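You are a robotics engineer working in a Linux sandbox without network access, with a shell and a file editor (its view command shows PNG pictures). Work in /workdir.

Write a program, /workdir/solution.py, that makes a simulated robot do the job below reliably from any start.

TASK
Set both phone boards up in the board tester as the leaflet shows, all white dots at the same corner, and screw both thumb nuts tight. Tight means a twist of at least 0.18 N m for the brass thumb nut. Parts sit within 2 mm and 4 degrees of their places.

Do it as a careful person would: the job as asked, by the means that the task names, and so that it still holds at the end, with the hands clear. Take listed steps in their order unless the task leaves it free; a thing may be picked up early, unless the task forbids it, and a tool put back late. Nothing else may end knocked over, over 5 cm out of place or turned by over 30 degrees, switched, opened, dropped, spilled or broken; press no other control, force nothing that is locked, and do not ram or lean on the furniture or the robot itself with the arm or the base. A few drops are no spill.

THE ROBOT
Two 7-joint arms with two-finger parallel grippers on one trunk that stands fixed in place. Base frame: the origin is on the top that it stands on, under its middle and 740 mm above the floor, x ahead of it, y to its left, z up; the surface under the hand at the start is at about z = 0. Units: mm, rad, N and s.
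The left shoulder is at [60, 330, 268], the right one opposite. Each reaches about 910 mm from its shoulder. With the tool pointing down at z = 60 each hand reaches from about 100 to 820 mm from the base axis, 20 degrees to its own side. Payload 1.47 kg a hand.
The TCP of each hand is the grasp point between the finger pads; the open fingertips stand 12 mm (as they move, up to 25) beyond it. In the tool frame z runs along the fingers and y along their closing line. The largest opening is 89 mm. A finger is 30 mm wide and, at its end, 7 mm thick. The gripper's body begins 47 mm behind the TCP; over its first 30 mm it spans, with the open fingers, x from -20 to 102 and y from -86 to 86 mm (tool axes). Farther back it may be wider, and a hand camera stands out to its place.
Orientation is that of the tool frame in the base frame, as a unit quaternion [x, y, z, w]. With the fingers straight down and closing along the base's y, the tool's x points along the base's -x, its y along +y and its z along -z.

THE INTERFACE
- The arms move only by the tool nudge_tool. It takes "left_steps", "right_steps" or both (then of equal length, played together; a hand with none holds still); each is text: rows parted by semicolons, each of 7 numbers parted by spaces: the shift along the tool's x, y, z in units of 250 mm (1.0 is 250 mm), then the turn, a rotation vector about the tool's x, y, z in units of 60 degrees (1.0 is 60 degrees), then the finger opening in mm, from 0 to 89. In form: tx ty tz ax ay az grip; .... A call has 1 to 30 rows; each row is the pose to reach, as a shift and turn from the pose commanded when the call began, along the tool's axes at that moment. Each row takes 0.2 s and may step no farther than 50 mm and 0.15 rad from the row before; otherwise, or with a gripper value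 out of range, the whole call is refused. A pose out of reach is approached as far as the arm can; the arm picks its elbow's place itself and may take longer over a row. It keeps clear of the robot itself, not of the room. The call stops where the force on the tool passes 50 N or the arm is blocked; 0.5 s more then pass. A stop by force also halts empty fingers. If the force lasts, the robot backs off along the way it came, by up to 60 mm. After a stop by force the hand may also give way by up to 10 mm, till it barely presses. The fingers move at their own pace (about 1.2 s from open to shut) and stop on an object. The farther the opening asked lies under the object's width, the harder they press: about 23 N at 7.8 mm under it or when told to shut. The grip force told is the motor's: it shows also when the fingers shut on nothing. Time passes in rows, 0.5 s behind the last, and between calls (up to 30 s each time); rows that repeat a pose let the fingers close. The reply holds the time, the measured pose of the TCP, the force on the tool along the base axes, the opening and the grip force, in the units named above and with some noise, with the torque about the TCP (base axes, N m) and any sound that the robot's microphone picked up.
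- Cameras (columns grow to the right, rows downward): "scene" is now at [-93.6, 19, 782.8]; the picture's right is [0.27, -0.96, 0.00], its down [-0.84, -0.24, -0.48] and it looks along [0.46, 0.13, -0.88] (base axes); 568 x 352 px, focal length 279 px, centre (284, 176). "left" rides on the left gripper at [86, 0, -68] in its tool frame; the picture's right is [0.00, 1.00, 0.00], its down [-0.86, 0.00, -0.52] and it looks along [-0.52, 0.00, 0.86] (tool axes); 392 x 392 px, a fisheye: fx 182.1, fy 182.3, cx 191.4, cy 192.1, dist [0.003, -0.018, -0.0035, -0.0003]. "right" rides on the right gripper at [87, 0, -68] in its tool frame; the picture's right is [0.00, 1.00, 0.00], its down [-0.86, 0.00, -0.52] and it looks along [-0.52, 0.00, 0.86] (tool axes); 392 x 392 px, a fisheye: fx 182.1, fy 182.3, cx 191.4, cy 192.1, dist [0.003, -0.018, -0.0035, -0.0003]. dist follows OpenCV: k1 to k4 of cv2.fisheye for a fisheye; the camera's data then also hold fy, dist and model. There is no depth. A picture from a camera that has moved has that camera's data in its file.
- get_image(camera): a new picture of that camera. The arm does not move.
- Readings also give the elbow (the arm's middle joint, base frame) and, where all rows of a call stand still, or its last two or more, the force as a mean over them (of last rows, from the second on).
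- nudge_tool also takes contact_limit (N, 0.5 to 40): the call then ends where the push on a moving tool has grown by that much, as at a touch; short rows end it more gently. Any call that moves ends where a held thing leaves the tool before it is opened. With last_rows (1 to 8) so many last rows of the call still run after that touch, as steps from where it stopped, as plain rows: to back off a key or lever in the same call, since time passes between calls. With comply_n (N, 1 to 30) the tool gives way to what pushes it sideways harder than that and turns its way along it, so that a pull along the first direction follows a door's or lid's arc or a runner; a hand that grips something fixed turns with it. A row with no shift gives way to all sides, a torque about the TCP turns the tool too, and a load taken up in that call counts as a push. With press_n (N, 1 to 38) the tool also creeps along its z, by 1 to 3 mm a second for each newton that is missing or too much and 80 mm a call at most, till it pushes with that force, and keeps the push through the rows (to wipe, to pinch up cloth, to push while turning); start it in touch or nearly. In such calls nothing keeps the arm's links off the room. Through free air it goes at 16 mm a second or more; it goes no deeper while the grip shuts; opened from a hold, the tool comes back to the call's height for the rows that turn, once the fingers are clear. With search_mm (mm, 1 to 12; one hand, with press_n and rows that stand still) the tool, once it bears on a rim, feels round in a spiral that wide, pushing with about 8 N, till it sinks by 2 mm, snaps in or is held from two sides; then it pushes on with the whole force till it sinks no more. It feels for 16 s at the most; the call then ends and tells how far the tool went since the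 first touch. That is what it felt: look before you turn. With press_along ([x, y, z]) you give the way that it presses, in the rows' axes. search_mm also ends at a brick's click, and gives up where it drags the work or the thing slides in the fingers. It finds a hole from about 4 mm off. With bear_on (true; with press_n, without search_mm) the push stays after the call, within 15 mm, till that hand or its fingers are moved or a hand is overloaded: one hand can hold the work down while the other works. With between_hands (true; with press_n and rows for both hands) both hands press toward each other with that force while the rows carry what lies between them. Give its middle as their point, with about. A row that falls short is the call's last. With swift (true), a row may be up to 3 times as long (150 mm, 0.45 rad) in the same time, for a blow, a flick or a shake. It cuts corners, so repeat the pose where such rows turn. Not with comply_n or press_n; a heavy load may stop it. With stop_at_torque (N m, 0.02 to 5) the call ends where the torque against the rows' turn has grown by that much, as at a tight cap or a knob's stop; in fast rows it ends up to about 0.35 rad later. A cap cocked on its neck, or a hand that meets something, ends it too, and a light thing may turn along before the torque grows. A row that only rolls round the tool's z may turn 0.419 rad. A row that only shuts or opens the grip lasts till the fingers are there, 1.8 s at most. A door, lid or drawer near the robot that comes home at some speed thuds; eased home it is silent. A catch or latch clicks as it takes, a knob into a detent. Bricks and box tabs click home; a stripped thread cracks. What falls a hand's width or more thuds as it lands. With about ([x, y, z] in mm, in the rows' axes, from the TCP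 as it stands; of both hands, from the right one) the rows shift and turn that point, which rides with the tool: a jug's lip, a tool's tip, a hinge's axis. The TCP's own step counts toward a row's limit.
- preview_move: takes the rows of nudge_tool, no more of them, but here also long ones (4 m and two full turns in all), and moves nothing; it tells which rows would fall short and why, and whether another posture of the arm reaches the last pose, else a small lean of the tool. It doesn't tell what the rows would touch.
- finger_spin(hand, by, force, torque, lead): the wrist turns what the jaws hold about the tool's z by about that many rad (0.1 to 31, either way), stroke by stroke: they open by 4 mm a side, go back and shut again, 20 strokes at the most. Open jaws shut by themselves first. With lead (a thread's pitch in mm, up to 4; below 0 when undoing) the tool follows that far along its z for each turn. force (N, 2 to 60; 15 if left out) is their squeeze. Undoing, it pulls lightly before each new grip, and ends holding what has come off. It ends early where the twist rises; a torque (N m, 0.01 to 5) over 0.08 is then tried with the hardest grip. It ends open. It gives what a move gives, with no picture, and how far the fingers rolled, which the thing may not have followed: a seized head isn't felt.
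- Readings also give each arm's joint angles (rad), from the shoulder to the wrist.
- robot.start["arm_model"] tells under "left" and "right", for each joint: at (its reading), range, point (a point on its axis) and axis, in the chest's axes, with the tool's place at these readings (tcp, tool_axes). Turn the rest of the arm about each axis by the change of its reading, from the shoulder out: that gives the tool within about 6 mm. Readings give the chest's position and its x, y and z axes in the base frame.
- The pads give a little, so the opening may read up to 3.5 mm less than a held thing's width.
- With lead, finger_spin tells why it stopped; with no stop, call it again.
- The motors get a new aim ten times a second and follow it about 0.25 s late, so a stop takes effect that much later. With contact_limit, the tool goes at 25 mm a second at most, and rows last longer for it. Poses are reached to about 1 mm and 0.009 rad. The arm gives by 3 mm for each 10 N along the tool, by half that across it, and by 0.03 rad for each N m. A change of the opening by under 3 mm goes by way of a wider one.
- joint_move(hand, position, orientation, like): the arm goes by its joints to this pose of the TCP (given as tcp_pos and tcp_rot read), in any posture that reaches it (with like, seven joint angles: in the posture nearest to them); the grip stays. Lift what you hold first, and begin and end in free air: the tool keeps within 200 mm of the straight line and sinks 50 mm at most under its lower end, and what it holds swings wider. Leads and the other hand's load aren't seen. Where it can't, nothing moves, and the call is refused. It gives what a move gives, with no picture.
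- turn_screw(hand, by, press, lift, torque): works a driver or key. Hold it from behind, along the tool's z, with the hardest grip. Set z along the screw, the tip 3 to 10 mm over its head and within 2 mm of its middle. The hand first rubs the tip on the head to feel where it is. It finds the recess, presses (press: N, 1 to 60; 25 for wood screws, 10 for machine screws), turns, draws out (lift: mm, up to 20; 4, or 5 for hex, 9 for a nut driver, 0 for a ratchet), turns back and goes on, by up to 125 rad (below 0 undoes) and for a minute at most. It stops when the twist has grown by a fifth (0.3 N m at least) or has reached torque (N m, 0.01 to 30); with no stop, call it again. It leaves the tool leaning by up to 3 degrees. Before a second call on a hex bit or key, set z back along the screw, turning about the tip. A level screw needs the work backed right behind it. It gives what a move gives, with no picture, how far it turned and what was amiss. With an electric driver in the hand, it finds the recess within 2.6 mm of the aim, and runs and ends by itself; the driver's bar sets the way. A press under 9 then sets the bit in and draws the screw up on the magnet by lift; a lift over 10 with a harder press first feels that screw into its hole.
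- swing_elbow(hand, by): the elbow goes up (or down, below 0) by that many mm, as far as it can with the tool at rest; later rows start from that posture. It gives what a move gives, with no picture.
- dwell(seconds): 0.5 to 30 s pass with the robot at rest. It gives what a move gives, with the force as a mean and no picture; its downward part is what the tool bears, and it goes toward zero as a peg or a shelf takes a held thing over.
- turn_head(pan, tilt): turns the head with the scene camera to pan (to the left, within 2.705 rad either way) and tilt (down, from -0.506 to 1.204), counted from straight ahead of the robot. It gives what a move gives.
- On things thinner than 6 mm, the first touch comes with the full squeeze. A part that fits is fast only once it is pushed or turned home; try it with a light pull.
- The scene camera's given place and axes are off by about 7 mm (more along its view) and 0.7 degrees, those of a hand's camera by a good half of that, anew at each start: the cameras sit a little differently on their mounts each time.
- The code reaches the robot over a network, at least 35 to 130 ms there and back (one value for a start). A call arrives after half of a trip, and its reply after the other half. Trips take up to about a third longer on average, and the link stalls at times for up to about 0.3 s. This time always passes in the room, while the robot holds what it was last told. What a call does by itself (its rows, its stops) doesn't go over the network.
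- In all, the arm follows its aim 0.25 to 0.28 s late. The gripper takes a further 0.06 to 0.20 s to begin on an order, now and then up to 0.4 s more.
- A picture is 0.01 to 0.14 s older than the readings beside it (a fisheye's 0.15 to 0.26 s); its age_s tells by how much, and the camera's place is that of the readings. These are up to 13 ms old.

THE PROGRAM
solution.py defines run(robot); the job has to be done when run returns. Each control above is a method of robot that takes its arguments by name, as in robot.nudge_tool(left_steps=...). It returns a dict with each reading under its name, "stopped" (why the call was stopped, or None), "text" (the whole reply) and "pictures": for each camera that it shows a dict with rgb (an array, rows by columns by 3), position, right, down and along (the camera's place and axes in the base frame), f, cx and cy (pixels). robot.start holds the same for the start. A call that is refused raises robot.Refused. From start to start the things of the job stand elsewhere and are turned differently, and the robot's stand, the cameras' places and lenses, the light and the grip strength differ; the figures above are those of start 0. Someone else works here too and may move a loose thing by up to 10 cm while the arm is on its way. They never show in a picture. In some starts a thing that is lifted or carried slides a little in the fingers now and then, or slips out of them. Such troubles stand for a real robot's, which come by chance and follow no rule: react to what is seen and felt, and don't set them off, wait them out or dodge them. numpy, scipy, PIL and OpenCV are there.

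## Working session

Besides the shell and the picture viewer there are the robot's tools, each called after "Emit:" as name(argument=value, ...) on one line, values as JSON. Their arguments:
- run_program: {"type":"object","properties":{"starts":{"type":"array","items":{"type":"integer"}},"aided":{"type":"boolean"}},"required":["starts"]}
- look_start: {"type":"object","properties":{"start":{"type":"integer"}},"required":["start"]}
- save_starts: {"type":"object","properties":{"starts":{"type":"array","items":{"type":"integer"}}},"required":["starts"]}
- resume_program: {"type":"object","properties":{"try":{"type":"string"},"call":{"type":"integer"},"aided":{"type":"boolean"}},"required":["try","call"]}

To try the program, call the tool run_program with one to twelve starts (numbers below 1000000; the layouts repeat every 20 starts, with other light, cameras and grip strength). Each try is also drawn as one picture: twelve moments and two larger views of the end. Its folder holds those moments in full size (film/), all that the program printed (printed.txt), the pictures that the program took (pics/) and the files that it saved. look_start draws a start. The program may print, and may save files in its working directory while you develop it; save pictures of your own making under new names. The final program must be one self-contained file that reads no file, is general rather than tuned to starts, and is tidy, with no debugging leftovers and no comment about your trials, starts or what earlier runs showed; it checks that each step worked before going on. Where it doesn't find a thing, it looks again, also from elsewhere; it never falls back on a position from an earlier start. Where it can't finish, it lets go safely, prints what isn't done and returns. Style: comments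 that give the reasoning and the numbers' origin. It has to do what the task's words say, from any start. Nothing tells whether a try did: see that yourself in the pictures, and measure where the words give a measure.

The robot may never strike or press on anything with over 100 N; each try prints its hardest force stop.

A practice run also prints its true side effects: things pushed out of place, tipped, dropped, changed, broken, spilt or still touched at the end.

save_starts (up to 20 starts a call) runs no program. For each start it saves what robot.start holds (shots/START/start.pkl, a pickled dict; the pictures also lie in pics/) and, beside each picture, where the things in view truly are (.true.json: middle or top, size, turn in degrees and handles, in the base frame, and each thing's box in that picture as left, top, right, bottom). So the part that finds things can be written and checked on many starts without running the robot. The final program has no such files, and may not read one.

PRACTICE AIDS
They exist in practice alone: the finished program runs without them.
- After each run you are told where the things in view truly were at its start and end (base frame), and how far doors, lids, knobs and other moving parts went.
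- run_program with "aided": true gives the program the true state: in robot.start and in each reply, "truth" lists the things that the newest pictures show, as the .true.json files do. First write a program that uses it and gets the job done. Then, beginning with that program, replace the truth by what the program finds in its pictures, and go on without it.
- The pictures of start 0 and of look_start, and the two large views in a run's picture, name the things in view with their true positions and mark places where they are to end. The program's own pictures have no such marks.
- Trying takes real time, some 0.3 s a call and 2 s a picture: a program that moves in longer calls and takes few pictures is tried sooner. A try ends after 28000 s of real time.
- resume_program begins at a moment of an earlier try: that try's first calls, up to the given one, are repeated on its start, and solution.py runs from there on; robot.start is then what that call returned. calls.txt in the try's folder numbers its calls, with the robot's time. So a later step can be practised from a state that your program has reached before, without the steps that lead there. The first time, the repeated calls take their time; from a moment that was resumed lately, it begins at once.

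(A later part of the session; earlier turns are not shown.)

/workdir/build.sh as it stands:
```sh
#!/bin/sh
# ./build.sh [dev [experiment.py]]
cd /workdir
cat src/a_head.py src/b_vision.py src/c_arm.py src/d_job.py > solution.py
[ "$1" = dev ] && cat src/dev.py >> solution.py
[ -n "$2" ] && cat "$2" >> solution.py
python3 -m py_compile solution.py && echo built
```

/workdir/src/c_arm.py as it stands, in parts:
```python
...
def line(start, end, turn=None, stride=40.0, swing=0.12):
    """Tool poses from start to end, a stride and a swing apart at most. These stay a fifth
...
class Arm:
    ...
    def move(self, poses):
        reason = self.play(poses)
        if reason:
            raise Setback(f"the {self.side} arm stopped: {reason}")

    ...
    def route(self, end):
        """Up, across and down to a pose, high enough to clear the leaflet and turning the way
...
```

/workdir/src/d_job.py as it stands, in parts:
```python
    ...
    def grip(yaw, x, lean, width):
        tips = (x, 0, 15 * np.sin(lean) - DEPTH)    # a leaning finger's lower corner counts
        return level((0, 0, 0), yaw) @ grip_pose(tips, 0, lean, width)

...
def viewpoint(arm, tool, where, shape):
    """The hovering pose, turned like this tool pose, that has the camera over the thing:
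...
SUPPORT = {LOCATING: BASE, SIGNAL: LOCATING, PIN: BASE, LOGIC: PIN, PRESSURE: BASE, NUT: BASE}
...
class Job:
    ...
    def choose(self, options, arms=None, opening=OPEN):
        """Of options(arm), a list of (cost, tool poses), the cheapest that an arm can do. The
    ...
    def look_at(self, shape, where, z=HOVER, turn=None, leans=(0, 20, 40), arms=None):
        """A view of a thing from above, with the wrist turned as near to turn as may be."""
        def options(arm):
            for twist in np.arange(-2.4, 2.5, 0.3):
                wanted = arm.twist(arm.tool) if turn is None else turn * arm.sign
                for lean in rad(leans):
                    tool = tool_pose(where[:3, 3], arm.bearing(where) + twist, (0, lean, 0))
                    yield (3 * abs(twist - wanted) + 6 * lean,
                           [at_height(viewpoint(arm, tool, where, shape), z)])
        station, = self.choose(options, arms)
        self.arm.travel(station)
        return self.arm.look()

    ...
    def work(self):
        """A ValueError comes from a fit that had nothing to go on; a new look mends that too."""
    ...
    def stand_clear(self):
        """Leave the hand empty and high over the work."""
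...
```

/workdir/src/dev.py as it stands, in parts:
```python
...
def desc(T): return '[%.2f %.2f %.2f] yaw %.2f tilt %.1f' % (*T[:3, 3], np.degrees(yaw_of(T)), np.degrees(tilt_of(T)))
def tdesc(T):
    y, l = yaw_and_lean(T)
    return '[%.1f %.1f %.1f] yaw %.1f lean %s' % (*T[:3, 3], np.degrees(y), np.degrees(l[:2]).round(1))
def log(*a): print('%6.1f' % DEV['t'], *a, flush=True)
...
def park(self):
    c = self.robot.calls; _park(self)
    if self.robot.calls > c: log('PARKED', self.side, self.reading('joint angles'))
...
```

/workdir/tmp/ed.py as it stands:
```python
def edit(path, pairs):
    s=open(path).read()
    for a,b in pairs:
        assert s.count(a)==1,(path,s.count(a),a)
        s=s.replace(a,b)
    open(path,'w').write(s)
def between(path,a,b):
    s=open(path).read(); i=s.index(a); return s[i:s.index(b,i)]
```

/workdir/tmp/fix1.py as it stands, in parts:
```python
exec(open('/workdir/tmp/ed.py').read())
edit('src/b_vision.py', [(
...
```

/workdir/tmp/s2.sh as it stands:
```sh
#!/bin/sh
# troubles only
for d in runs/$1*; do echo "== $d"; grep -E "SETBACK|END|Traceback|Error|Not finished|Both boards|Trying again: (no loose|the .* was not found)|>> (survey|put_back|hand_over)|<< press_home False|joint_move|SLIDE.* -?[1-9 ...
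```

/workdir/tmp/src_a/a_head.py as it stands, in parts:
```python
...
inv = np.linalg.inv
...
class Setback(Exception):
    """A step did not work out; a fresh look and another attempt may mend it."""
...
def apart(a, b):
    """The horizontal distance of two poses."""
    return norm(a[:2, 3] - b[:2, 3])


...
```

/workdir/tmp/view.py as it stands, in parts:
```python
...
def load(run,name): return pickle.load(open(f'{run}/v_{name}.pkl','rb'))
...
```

```bash
cd /workdir; cat > tmp/fix2.py <<'EOF'
exec(open('/workdir/tmp/ed.py').read())
edit('src/d_job.py', [
("""        station, = self.choose(options, arms)
""",
"""
        if self.arm and self.arm.wound:
            self.arm.park()
        station, = self.choose(options, arms)
""")])
EOF
python3 tmp/fix2.py; cat > tmp/e35.py <<'EOF'

def experiment(robot):
    """Each thing is let go once on its way to the tester, to try the recovery."""
    job = Job(robot)
    rng = np.random.default_rng(int(abs(robot.start['left_tcp_pos'][0]) * 10))
    aim = Job.aim
    done = set()
    def drop_aim(self, place):
        key = (self.load.shape.name, len(self.started))
        if key not in done:
            done.add(key)
            arm = self.arm
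            target = self.tester @ place @ inv(self.load.held)
            legs = arm.route(viewpoint(arm, target, self.tester, SUPPORT[self.load.shape]))
            if legs:
                rows = [item for leg in legs for item in line(*leg, stride=15)]
                want = rng.uniform(20, 130)
                far = [apart(item, self.tester) for item in rows]
                k = next((i for i, d in enumerate(far) if d < want), len(rows) - 1)
                arm.move(rows[:k + 1])
                log('LET GO on purpose', key, tdesc(arm.tool), 'tester', desc(self.tester))
                arm.grip(arm.gap + 20)
                raise Setback('let go on purpose')
        return aim(self, place)
    Job.aim = drop_aim
    global SETBACKS
    SETBACKS = 60
    try:
        job.work()
        print('Both boards done')
    finally:
        job.stand_clear()
EOF
./build.sh dev tmp/e35.py; sed -i 's/>> (survey|put_back|hand_over)/>> (survey|put_back|hand_over|slide_clear)|LET GO/' tmp/s2.sh
```

```text
built
```

Emit:
run_program(starts=[200,201,203], aided=true)

```text
start 200: the program ran to its end; ended at 908 s after 1188 calls; force stops 0; side effects: none; picture: runs/039_start200/film.png
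truly, at the start (base frame, mm): tester base middle [256.0, 22.0, 29.0], turned 85.0 degrees; locating plate middle [370.0, 289.0, 22.0], turned -103.0 degrees; signal board middle [489.0, -83.0, 19.0], turned -101.0 degrees; pin plate middle [453.0, 270.0, 22.0], turned -103.0 degrees; logic board middle [418.0, -69.0, 19.0], turned -101.0 degrees; pressure plate middle [287.0, 308.0, 21.0], turned -103.0 degrees; brass thumb nut middle [241.0, -213.0, 8.0], turned -54.0 degrees; brass thumb nut middle [493.0, -173.0, 17.0], turned -91.0 degrees; board rest middle [448.0, -103.0, 9.0], turned -101.0 degrees; board tester leaflet middle [659.0, 14.0, 133.0], turned -88.0 degrees; plate rest middle [370.0, 289.0, 9.0], turned -103.0 degrees
truly, at the end (base frame, mm): tester base middle [256.0, 22.0, 29.0], turned 85.0 degrees; locating plate middle [257.0, 22.0, 25.0], turned 85.0 degrees; pin plate middle [257.0, 23.0, 34.0], turned 84.0 degrees; logic board middle [257.0, 22.0, 37.0], turned 84.0 degrees; pressure plate middle [260.0, 61.0, 42.0], turned 85.0 degrees; brass thumb nut middle [241.0, -213.0, 8.0], turned -54.0 degrees; brass thumb nut middle [493.0, -173.0, 17.0], turned -91.0 degrees; plate rest middle [370.0, 289.0, 9.0], turned -103.0 degrees; board rest middle [448.0, -103.0, 9.0], turned -101.0 degrees; board tester leaflet middle [659.0, 14.0, 133.0], turned -88.0 degrees
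                                                                                                  .                                                                                                                                                                                                                                                                                                                                                                                                               .                                                                                                                                                                                                                                                                                                                                                                                                               .                                                                                                                                                                                                                                                                                                                                                                                                               .                                                                                                                                                                                                                                                                                                                                                                                                               .                                                                                                                                                                                                                                                                                                                                                                                                               .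                                                                                                                                                                                                                                                                                                                                                                                                               .

start 201: the program ran to its end; ended at 1535 s after 1359 calls; force stops 0; side effects: none; picture: runs/039_start201/film.png
truly, at the start (base frame, mm): tester base middle [305.0, 63.0, 29.0], turned -82.0 degrees; locating plate middle [334.0, 304.0, 22.0], turned -95.0 degrees; signal board middle [427.0, -123.0, 19.0], turned -98.0 degrees; pin plate middle [419.0, 296.0, 22.0], turned -95.0 degrees; logic board middle [356.0, -114.0, 19.0], turned -98.0 degrees; pressure plate middle [249.0, 312.0, 21.0], turned -95.0 degrees; brass thumb nut middle [158.0, -149.0, 8.0], turned -84.0 degrees; brass thumb nut middle [437.0, -215.0, 17.0], turned 73.0 degrees; board rest middle [388.0, -146.0, 9.0], turned -98.0 degrees; board tester leaflet middle [589.0, -7.0, 133.0], turned -89.0 degrees; insulating tape middle [660.0, -450.0, 10.0], turned -90.0 degrees; plate rest middle [334.0, 304.0, 9.0], turned -95.0 degrees
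truly, at the end (base frame, mm): tester base middle [305.0, 63.0, 29.0], turned -82.0 degrees; locating plate middle [305.0, 63.0, 25.0], turned -82.0 degrees; pin plate middle [306.0, 63.0, 34.0], turned -82.0 degrees; logic board middle [306.0, 63.0, 37.0], turned -82.0 degrees; pressure plate middle [306.0, 63.0, 42.0], turned -81.0 degrees; brass thumb nut middle [312.0, 16.0, 54.0], turned 114.0 degrees; brass thumb nut middle [298.0, 111.0, 54.0], turned -136.0 degrees; board rest middle [389.0, -146.0, 9.0], turned -98.0 degrees; board tester leaflet middle [589.0, -7.0, 133.0], turned -89.0 degrees; plate rest middle [334.0, 304.0, 9.0], turned -95.0 degrees
                                                                                                  .                                                                                                                                                                                                                                                                                                                                                                                                               .                                                                                                                                                                                                                                                                                                                                                                                                               .                                                                                                                                                                                                                                                                                                                                                                                                               .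                                                                                                                                                                                                                                                                                                                                                                                                               .                                                                                                                                                                                                                                                                                                                                                                                                               .                                                                                                                                                                                                                                                                                                                                                                                                               .

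start 203: the program ran to its end; ended at 1402 s after 1586 calls; force stops 0; side effects: none; picture: runs/039_start203/film.png
truly, at the start (base frame, mm): tester base middle [267.0, 104.0, 29.0], turned -160.0 degrees; locating plate middle [347.0, 304.0, 22.0], turned -106.0 degrees; signal board middle [359.0, -56.0, 19.0], turned -82.0 degrees; pin plate middle [429.0, 281.0, 22.0], turned -106.0 degrees; logic board middle [288.0, -66.0, 19.0], turned -82.0 degrees; pressure plate middle [265.0, 327.0, 21.0], turned -106.0 degrees; brass thumb nut middle [340.0, -150.0, 17.0], turned -162.0 degrees; brass thumb nut middle [493.0, -182.0, 8.0], turned 103.0 degrees; board rest middle [328.0, -89.0, 9.0], turned -82.0 degrees; plate rest middle [347.0, 304.0, 9.0], turned -106.0 degrees; board tester leaflet middle [633.0, 71.0, 133.0], turned -93.0 degrees
truly, at the end (base frame, mm): tester base middle [268.0, 104.0, 29.0], turned -160.0 degrees; locating plate middle [268.0, 104.0, 25.0], turned -160.0 degrees; pin plate middle [267.0, 104.0, 34.0], turned -160.0 degrees; logic board middle [268.0, 104.0, 37.0], turned -160.0 degrees; pressure plate middle [280.0, 184.0, 4.0], turned -166.0 degrees; brass thumb nut middle [340.0, -150.0, 17.0], turned -162.0 degrees; brass thumb nut middle [493.0, -182.0, 8.0], turned 103.0 degrees; plate rest middle [347.0, 304.0, 9.0], turned -105.0 degrees; board rest middle [328.0, -89.0, 9.0], turned -82.0 degrees; board tester leaflet middle [633.0, 71.0, 133.0], turned -93.0 degrees
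                                                                                                  .                                                                                                                                                                                                                                                                                                                                                                                                               .                                                                                                                                                                                                                                                                                                                                                                                                               .                                                                                                                                                                                                                                                                                                                                                                                                               .                                                                                                                                                                                                                                                                                                                                                                                                               .                                                                                                                                                                                                                                                                                                                                                                                                               .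                                                                                                                                                                                                                                                                                                                                                                                                               .
```

```bash
cd /workdir; tmp/s2.sh 039 150 | grep -v "joint_move\|^      t:"
```

```text
== runs/039_start200
  65.7 LET GO on purpose ('locating plate', 0) [274.6 86.7 101.3] yaw -75.9 lean [-0.2 -0. ] tester [256.70 23.06 -0.00] yaw 84.59 tilt 0.0
  67.1 SETBACK let go on purpose
 154.0 LET GO on purpose ('signal board', 0) [329.4 16.4 100.4] yaw -41.7 lean [ 0.3 -0.1] tester [256.49 22.79 0.00] yaw 84.51 tilt 0.0
 155.6 SETBACK let go on purpose
 181.1 SETBACK the signal board is not in the hand as it should be
 181.1 >> put_back
 285.2 LET GO on purpose ('pin plate', 0) [303.2 108.5 100.4] yaw -55.5 lean [-0.   0.2] tester [256.82 22.99 0.00] yaw 84.53 tilt 0.0
 286.4 SETBACK let go on purpose
 329.6 SETBACK the fingers met something on the way to the pin plate
 402.6 LET GO on purpose ('logic board', 0) [351.0 -45.5 99.2] yaw -25.2 lean [-0.2 -0.1] tester [256.66 22.88 0.00] yaw 84.43 tilt 0.0
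 403.8 SETBACK let go on purpose
 499.4 LET GO on purpose ('pressure plate', 0) [260.9 60.2 99.4] yaw -95.4 lean [ 0.1 -0.2] tester [256.54 23.04 0.00] yaw 84.51 tilt 0.0
 500.6 SETBACK let go on purpose
 526.2 >> survey -0.8
 571.2 >> survey 0.8
Trying again: the pressure plate was not found within reach
 671.7 >> survey -0.8
 713.2 >> survey 0.8
Trying again: the pressure plate was not found within reach
 814.1 >> survey -0.8
 855.8 >> survey 0.8
Traceback (most recent call last):
Traceback (most recent call last):
== runs/039_start201
  68.8 LET GO on purpose ('locating plate', 0) [300.5 98.7 101.4] yaw -81.1 lean [0.2 0. ] tester [306.00 62.65 -0.00] yaw -81.00 tilt 0.0
  70.0 SETBACK let go on purpose
 100.1 SETBACK the fingers met something on the way to the locating plate
 106.3 SETBACK the locating plate is not where it was seen
 106.3 >> survey -0.8
 136.6 SETBACK the locating plate is not where it was seen
 171.4 SETBACK the locating plate is not where it was seen
 171.4 >> survey 0.8
 212.1 SETBACK the left arm stopped: it fell short
 250.2 SETBACK the locating plate is not where it was seen
Trying again: the locating plate was not found within reach
 258.3 SETBACK the locating plate is not where it was seen
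 286.6 SETBACK the tester is not where it was seen
 302.1 SETBACK the locating plate is not where it was seen
 333.5 SETBACK the locating plate is not where it was seen
 429.2 LET GO on purpose ('signal board', 0) [356.9 -2.1 100.8] yaw -88.1 lean [0.3 0.3] tester [306.50 62.50 0.00] yaw -81.01 tilt 0.0
 430.6 SETBACK let go on purpose
 446.8 SETBACK the fingers met something on the way to the signal board
 469.3 SETBACK the signal board has to be set down and taken anew
 469.3 >> put_back
 559.5 LET GO on purpose ('pin plate', 0) [365.2 161.8 101.8] yaw 92.3 lean [-0.2 -0. ] tester [306.40 62.45 0.00] yaw -81.02 tilt 0.0
 560.8 SETBACK let go on purpose
 663.1 LET GO on purpose ('logic board', 0) [324.2 13.5 100.7] yaw -87.7 lean [-0.   0.2] tester [306.40 62.82 0.00] yaw -81.03 tilt 0.0
 664.3 SETBACK let go on purpose
 682.0 SETBACK the fingers met something on the way to the logic board
 688.6 >> slide_clear logic board 
 704.0 SETBACK the logic board had to be slid clear
 732.8 >> hand_over logic board
 762.6 SETBACK the logic board lay upside down
 762.6 >> put_back
 881.6 LET GO on purpose ('pressure plate', 0) [300.9 113.5 102.3] yaw -81.8 lean [-0.2 -0.1] tester [306.64 62.49 0.00] yaw -81.02 tilt 0.0
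 882.7 SETBACK let go on purpose
 913.3 SETBACK the pressure plate has to be set down and taken anew
 913.3 >> put_back
1024.4 LET GO on purpose ('thumb nut', 0) [325.7 -50.6 100.7] yaw -46.9 lean [0.3 0.1] tester [306.35 62.72 0.00] yaw -81.06 tilt 0.0
1025.8 SETBACK let go on purpose
1247.9 LET GO on purpose ('thumb nut', 1) [244.6 4.1 100.8] yaw 17.5 lean [0.1 0.1] tester [306.79 63.58 0.00] yaw -81.01 tilt 0.0
1249.0 SETBACK let go on purpose
Both boards done
1534.8 END real 1200 s, calls 1359, looks 134
== runs/039_start203
  53.3 LET GO on purpose ('locating plate', 0) [302.9 115.6 100.7] yaw -159.6 lean [ 0.3 -0.2] tester [267.06 103.60 0.00] yaw -159.91 tilt 0.0
  54.5 SETBACK let go on purpose
 136.6 LET GO on purpose ('signal board', 0) [305.1 102.6 99.1] yaw -154.0 lean [-0.1  0.2] tester [267.14 103.53 0.00] yaw -160.01 tilt 0.0
 137.9 SETBACK let go on purpose
 220.7 LET GO on purpose ('pin plate', 0) [311.7 127.2 100.5] yaw -156.1 lean [ 0.4 -0. ] tester [267.33 103.87 0.00] yaw -160.00 tilt 0.0
 221.9 SETBACK let go on purpose
 283.4 >> hand_over pin plate
 315.7 SETBACK the pin plate lay upside down
 315.7 >> put_back
 409.7 LET GO on purpose ('logic board', 0) [294.0 3.1 100.4] yaw -112.2 lean [-0.1  0.3] tester [267.24 103.65 0.00] yaw -160.00 tilt 0.0
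 410.9 SETBACK let go on purpose
 488.4 LET GO on purpose ('pressure plate', 0) [289.7 171.5 100.4] yaw -145.8 lean [-0.   0.1] tester [267.15 103.72 0.00] yaw -160.01 tilt 0.0
 489.6 SETBACK let go on purpose
 532.3 SETBACK the fingers met something on the way to the pressure plate
 580.0 >> survey -0.8
 643.7 >> survey 0.8
Trying again: the pressure plate was not found within reach
 810.5 >> survey -0.8
 875.1 >> survey 0.8
 940.9 SETBACK the fingers met something on the way to the pressure plate
1038.0 >> survey -0.8
1102.3 >> survey 0.8
Trying again: the pressure plate was not found within reach
1268.5 >> survey -0.8
1332.9 >> survey 0.8
Traceback (most recent call last):
Traceback (most recent call last):
1402.2 END real 968 s, calls 1586, looks 174
```

```bash
cd /workdir; awk '$1>=499 && $1<=527' runs/039_start200/printed.txt | cut -c1-200 | head -60; echo ======; awk '$1>=488 && $1<=581' runs/039_start203/printed.txt | grep -v "spot\|preview" | cut -c1-200 | head -70
```

```text
 499.4 LET GO on purpose ('pressure plate', 0) [260.9 60.2 99.4] yaw -95.4 lean [ 0.1 -0.2] tester [256.54 23.04 0.00] yaw 84.51 tilt 0.0
 500.6   grip 60.0 gap 59.4 force 0.0 F [0.3, -1.3, -0.4] z 99.5
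 500.6 SETBACK let go on purpose
 500.6 >> recover
 501.8   grip 71.4 gap 71.4 force 0.0 F [0.4, 0.6, 1.2] z 99.4
 503.0   grip 89.0 gap 88.1 force 0.1 F [-0.2, 0.3, 0.5] z 99.3
 505.7 #535 look 45 left [264.8 97.2 100.5] yaw -95.3 lean [-0.1 -0.1] j7 -42 elbow z 565 
 505.7    spot pressure plate ['0.57 [260.9  84.3]', '0.17 [248.9 -11.7]', '0.14 [376.9 138.3]', '0.12 [132.9 180.3]']
 505.7    measure pressure plate [260.52 60.61 38.94] yaw 85.20 tilt 7.8 q 0.94 n 116 TRUE [260.0, 61.0] yaw 85.0 tilt 7 z [30.0, 54.0] 
 509.7 #543 look 46 left [266.5 119.0 99.1] yaw -95.2 lean [ 0.8 37.7] j7 -86 elbow z 510 
 509.7    spot pressure plate ['0.89 [260.52  58.61]', '0.15 [338.52 178.61]', '0.12 [244.52 -35.39]', '0.10 [246.52 152.61]']
 509.7    measure pressure plate [260.16 61.42 39.10] yaw 85.03 tilt 9.0 q 0.92 n 122 TRUE [260.0, 61.0] yaw 85.0 tilt 7 z [30.0, 54.0] 
 513.6 #551 look 47 left [264.9 108.1 102.0] yaw -95.0 lean [-1.6  9.1] j7 -53 elbow z 555 
 513.6    spot pressure plate ['0.86 [260.16  61.42]', '0.12 [180.16 -58.58]', '0.11 [338.16 -58.58]']
 513.6    measure pressure plate [260.30 60.76 38.85] yaw 85.16 tilt 7.8 q 0.91 n 120 TRUE [260.0, 61.0] yaw 85.0 tilt 7 z [30.0, 54.0] 
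 517.8 #559 look 48 left [266.0 124.2 98.8] yaw -94.7 lean [-0.9 52.8] j7 -106 elbow z 471 
 517.8    spot pressure plate ['0.87 [260.3   58.76]', '0.15 [276.3  152.76]', '0.13 [244.3  -35.24]']
 517.8    measure pressure plate [260.24 61.55 39.05] yaw 85.25 tilt 7.8 q 0.94 n 124 TRUE [260.0, 61.0] yaw 85.0 tilt 7 z [30.0, 54.0] 
 522.0 #567 look 49 left [265.3 107.6 100.6] yaw -94.5 lean [-0.5  7.9] j7 -51 elbow z 558 
 522.0    spot pressure plate ['0.86 [260.24  61.55]', '0.15 [180.24 -58.45]', '0.13 [338.24 -58.45]']
 522.0    measure pressure plate [260.46 61.15 38.86] yaw 85.21 tilt 8.0 q 0.92 n 122 TRUE [260.0, 61.0] yaw 85.0 tilt 7 z [30.0, 54.0] 
 526.2 #575 look 50 left [267.4 126.0 99.8] yaw -95.1 lean [-0.4 53.3] j7 -108 elbow z 470 
 526.2    spot pressure plate ['0.85 [260.46  59.15]', '0.15 [276.46 153.15]', '0.13 [246.46 -34.85]']
 526.2    measure pressure plate [260.41 61.73 39.28] yaw 85.28 tilt 7.5 q 0.95 n 125 TRUE [260.0, 61.0] yaw 85.0 tilt 7 z [30.0, 54.0] 
 526.2    spot pressure plate ['0.16 [460. -50.]', '0.15 [337.  64.]', '0.13 [334. 361.]', '0.13 [307. 247.]']
 526.2    spot pressure plate ['0.16 [460. -50.]', '0.12 [316. -17.]', '0.11 [  91. -185.]', '0.10 [403. 214.]']
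 526.2 >> survey -0.8
======
 488.4 LET GO on purpose ('pressure plate', 0) [289.7 171.5 100.4] yaw -145.8 lean [-0.   0.1] tester [267.15 103.72 0.00] yaw -160.01 tilt 0.0
 489.6   grip 59.5 gap 59.2 force 0.0 F [0.6, -0.3, -0.3] z 100.2
 489.6 SETBACK let go on purpose
 489.6 >> recover
 490.6   grip 71.2 gap 71.0 force 0.1 F [0.2, -0.2, 1.2] z 100.1
 491.9   grip 89.0 gap 88.6 force 0.0 F [0.5, 0.8, 0.0] z 100.1
 494.3 #541 look 48 left [320.9 192.2 99.7] yaw -145.8 lean [-0.   0.1] j7 -132 elbow z 552 
 494.3    measure pressure plate [279.33 182.68 0.63] yaw -166.17 tilt 0.0 q 1.00 n 100 TRUE [280.0, 184.0] yaw -166.0 tilt 0 z [0.0, 8.0] 
 494.3    fit_edges pressure plate [279.38 182.87 0.00] yaw -166.17 tilt 0.0 q 0.97 n 97 TRUE [280.0, 184.0] yaw -166.0 tilt 0 z [0.0, 8.0] 
 502.0 #550 look 49 left [244.0 172.3 100.9] yaw 13.8 lean [ 0.3 -0.3] j7 15 elbow z 451 
 502.0    measure pressure plate [280.35 182.82 0.84] yaw -166.02 tilt 0.0 q 1.00 n 132 TRUE [280.0, 184.0] yaw -166.0 tilt 0 z [0.0, 8.0] 
 502.0    fit_edges pressure plate [280.24 182.82 0.00] yaw -166.02 tilt 0.0 q 1.00 n 132 TRUE [280.0, 184.0] yaw -166.0 tilt 0 z [0.0, 8.0] 
 502.0 >> second_look  pressure plate  
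 502.0    fit_edges pressure plate [280.24 182.82 0.00] yaw -166.02 tilt 0.0 q 1.00 n 132 TRUE [280.0, 184.0] yaw -166.0 tilt 0 z [0.0, 8.0] 
 505.3 #562 look 50 left [213.7 84.3 99.6] yaw 19.7 lean [ 0.  -0.4] j7 33 elbow z 441 
 505.3    measure logic board [267.93 102.88 37.40] yaw -159.93 tilt 0.0 q 0.84 n 90 TRUE [268.0, 104.0] yaw -160.0 tilt 0 z [35.0, 38.0] 
 505.3 >> second_look  logic board  
 507.8 #569 look 51 left [267.4 101.2 99.2] yaw 20.2 lean [ 0.  -0.3] j7 25 elbow z 465 
 507.8    measure logic board [267.83 103.07 37.11] yaw -160.00 tilt 0.0 q 0.89 n 159 TRUE [268.0, 104.0] yaw -160.0 tilt 0 z [35.0, 38.0] 
 507.8 >> sits logic board
 510.5 #575 look 52 left [233.3 90.6 100.0] yaw 20.2 lean [-0.1  0.1] j7 31 elbow z 451 
 510.5    fit_edges tester base [267.37 103.72 0.05] yaw -159.91 tilt 0.0 q 0.96 n 119 TRUE [268.0, 104.0] yaw -160.0 tilt 0 z [0.0, 58.0] 
 510.5    fit_edges pin plate [267.45 103.43 29.06] yaw -160.12 tilt 0.0 q 0.87 n 99 TRUE [267.0, 104.0] yaw -160.0 tilt 0 z [29.0, 38.0] 
 510.5 OFF logic board [0.29 0.12 0.00] yaw 0.48 tilt 0.0 q 0.81  TRUE [268.0, 104.0] yaw -160.0 tilt 0 z [35.0, 38.0]
 510.5    fit_edges logic board [267.22 103.21 35.06] yaw -159.63 tilt 0.0 q 0.81 n 79 TRUE [268.0, 104.0] yaw -160.0 tilt 0 z [35.0, 38.0] 
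 510.5 >> press_home logic board  
 512.6   grip 4.0 gap 3.8 force 0.0 F [-0.2, -0.2, 0.9] z 100.0
 516.0 #580   approach in 3 calls miss [-0.12 -0.01 -0.24] rot [ 0.04 -0.23 -0.08]
 518.0 #581   feel from [-0.12 -0.01 11.76] TOUCH miss [ 0.38 -0.01  3.56] rot [-0.06  0.34  0.37] z 63.1 F [0.2, -0.4, 0.5] gap 0.0
 521.1   grip 89.0 gap 88.6 force 0.1 F [-0.4, 0.7, -0.1] z 99.7
 521.1 << press_home True
 521.1 << sits True
 523.7 #591 look 53 left [244.9 172.9 98.6] yaw 13.8 lean [-0.2 -0.2] j7 15 elbow z 453 
 523.7    measure pressure plate [280.20 183.05 0.75] yaw -166.07 tilt 0.0 q 0.99 n 131 TRUE [280.0, 184.0] yaw -166.0 tilt 0 z [0.0, 8.0] 
 523.7    fit_edges pressure plate [280.10 183.05 0.00] yaw -166.06 tilt 0.0 q 0.99 n 131 TRUE [280.0, 184.0] yaw -166.0 tilt 0 z [0.0, 8.0] 
 523.7 >> second_look  pressure plate  
 523.7    fit_edges pressure plate [280.10 183.05 0.00] yaw -166.06 tilt 0.0 q 0.99 n 131 TRUE [280.0, 184.0] yaw -166.0 tilt 0 z [0.0, 8.0] 
 523.7 >> take pressure plate   11.0
 526.0   grip 50.0 gap 50.2 force 0.0 F [-0.2, 0.6, -0.7] z 98.7
 531.0 #600   approach in 4 calls miss [ 1.   -0.25  9.51] rot [-0.21 -0.14 -0.39]
 532.3 #601   feel from [ 1.   -0.25 25.83] TOUCH miss [ 0.7   0.05 25.83] rot [-0.21 -0.14 -0.39] z 42.8 F [-0.4, 0.4, 0.8] gap 50.2
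 532.3 SETBACK the fingers met something on the way to the pressure plate
 532.3 >> recover
 533.3   grip 62.2 gap 62.0 force 0.0 F [-0.1, 0.1, 0.3] z 42.8
 536.0   grip 89.0 gap 88.8 force 0.1 F [-0.1, -0.1, 0.1] z 99.5
 538.2 #612 look 54 left [244.3 172.3 100.6] yaw 14.1 lean [0.  0.1] j7 33 elbow z 516 
 538.2    measure pressure plate [280.37 182.61 1.12] yaw -166.04 tilt 0.0 q 1.00 n 132 TRUE [280.0, 184.0] yaw -166.0 tilt 0 z [0.0, 8.0] 
 538.2    fit_edges pressure plate [280.27 182.61 0.00] yaw -166.03 tilt 0.0 q 1.00 n 132 TRUE [280.0, 184.0] yaw -166.0 tilt 0 z [0.0, 8.0] 
 546.5 #621 look 55 left [323.1 193.3 100.4] yaw -166.1 lean [-0.  -0.2] j7 -135 elbow z 559 
 546.5    measure pressure plate [279.38 182.94 0.48] yaw -166.08 tilt 0.0 q 1.00 n 132 TRUE [280.0, 184.0] yaw -166.0 tilt 0 z [0.0, 8.0] 
 546.5    fit_edges pressure plate [279.46 182.96 0.00] yaw -166.08 tilt 0.0 q 0.99 n 131 TRUE [280.0, 184.0] yaw -166.0 tilt 0 z [0.0, 8.0] 
 555.0 #630 look 56 left [243.6 172.4 100.0] yaw 13.7 lean [-0.  -0.3] j7 32 elbow z 516 
 555.0    measure pressure plate [280.15 182.72 0.48] yaw -166.04 tilt 0.0 q 1.00 n 132 TRUE [280.0, 184.0] yaw -166.0 tilt 0 z [0.0, 8.0] 
 555.0    fit_edges pressure plate [280.07 182.71 0.00] yaw -166.04 tilt 0.0 q 1.00 n 132 TRUE [280.0, 184.0] yaw -166.0 tilt 0 z [0.0, 8.0] 
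 563.4 #639 look 57 left [323.1 193.5 100.2] yaw -165.5 lean [-0.1 -0. ] j7 -135 elbow z 559 
 563.4    measure pressure plate [279.43 183.05 0.33] yaw -166.10 tilt 0.0 q 1.00 n 132 TRUE [280.0, 184.0] yaw -166.0 tilt 0 z [0.0, 8.0] 
 563.4    fit_edges pressure plate [279.49 183.06 0.00] yaw -166.10 tilt 0.0 q 0.99 n 131 TRUE [280.0, 184.0] yaw -166.0 tilt 0 z [0.0, 8.0] 
 571.7 #648 look 58 left [243.8 172.9 99.7] yaw 13.7 lean [-0.1  0. ] j7 32 elbow z 515 
 571.7    measure pressure plate [280.49 182.87 0.87] yaw -166.05 tilt 0.0 q 0.99 n 131 TRUE [280.0, 184.0] yaw -166.0 tilt 0 z [0.0, 8.0] 
 571.7    fit_edges pressure plate [280.39 182.86 0.00] yaw -166.03 tilt 0.0 q 0.98 n 130 TRUE [280.0, 184.0] yaw -166.0 tilt 0 z [0.0, 8.0] 
 580.0 #657 look 59 left [322.8 194.0 99.9] yaw -165.9 lean [-0.  -0.1] j7 -135 elbow z 558 
 580.0    measure pressure plate [279.10 182.94 0.68] yaw -166.10 tilt 0.0 q 1.00 n 132 TRUE [280.0, 184.0] yaw -166.0 tilt 0 z [0.0, 8.0] 
 580.0    fit_edges pressure plate [279.19 182.96 0.00] yaw -166.11 tilt 0.0 q 0.98 n 130 TRUE [280.0, 184.0] yaw -166.0 tilt 0 z [0.0, 8.0] 
 580.0 >> survey -0.8
```

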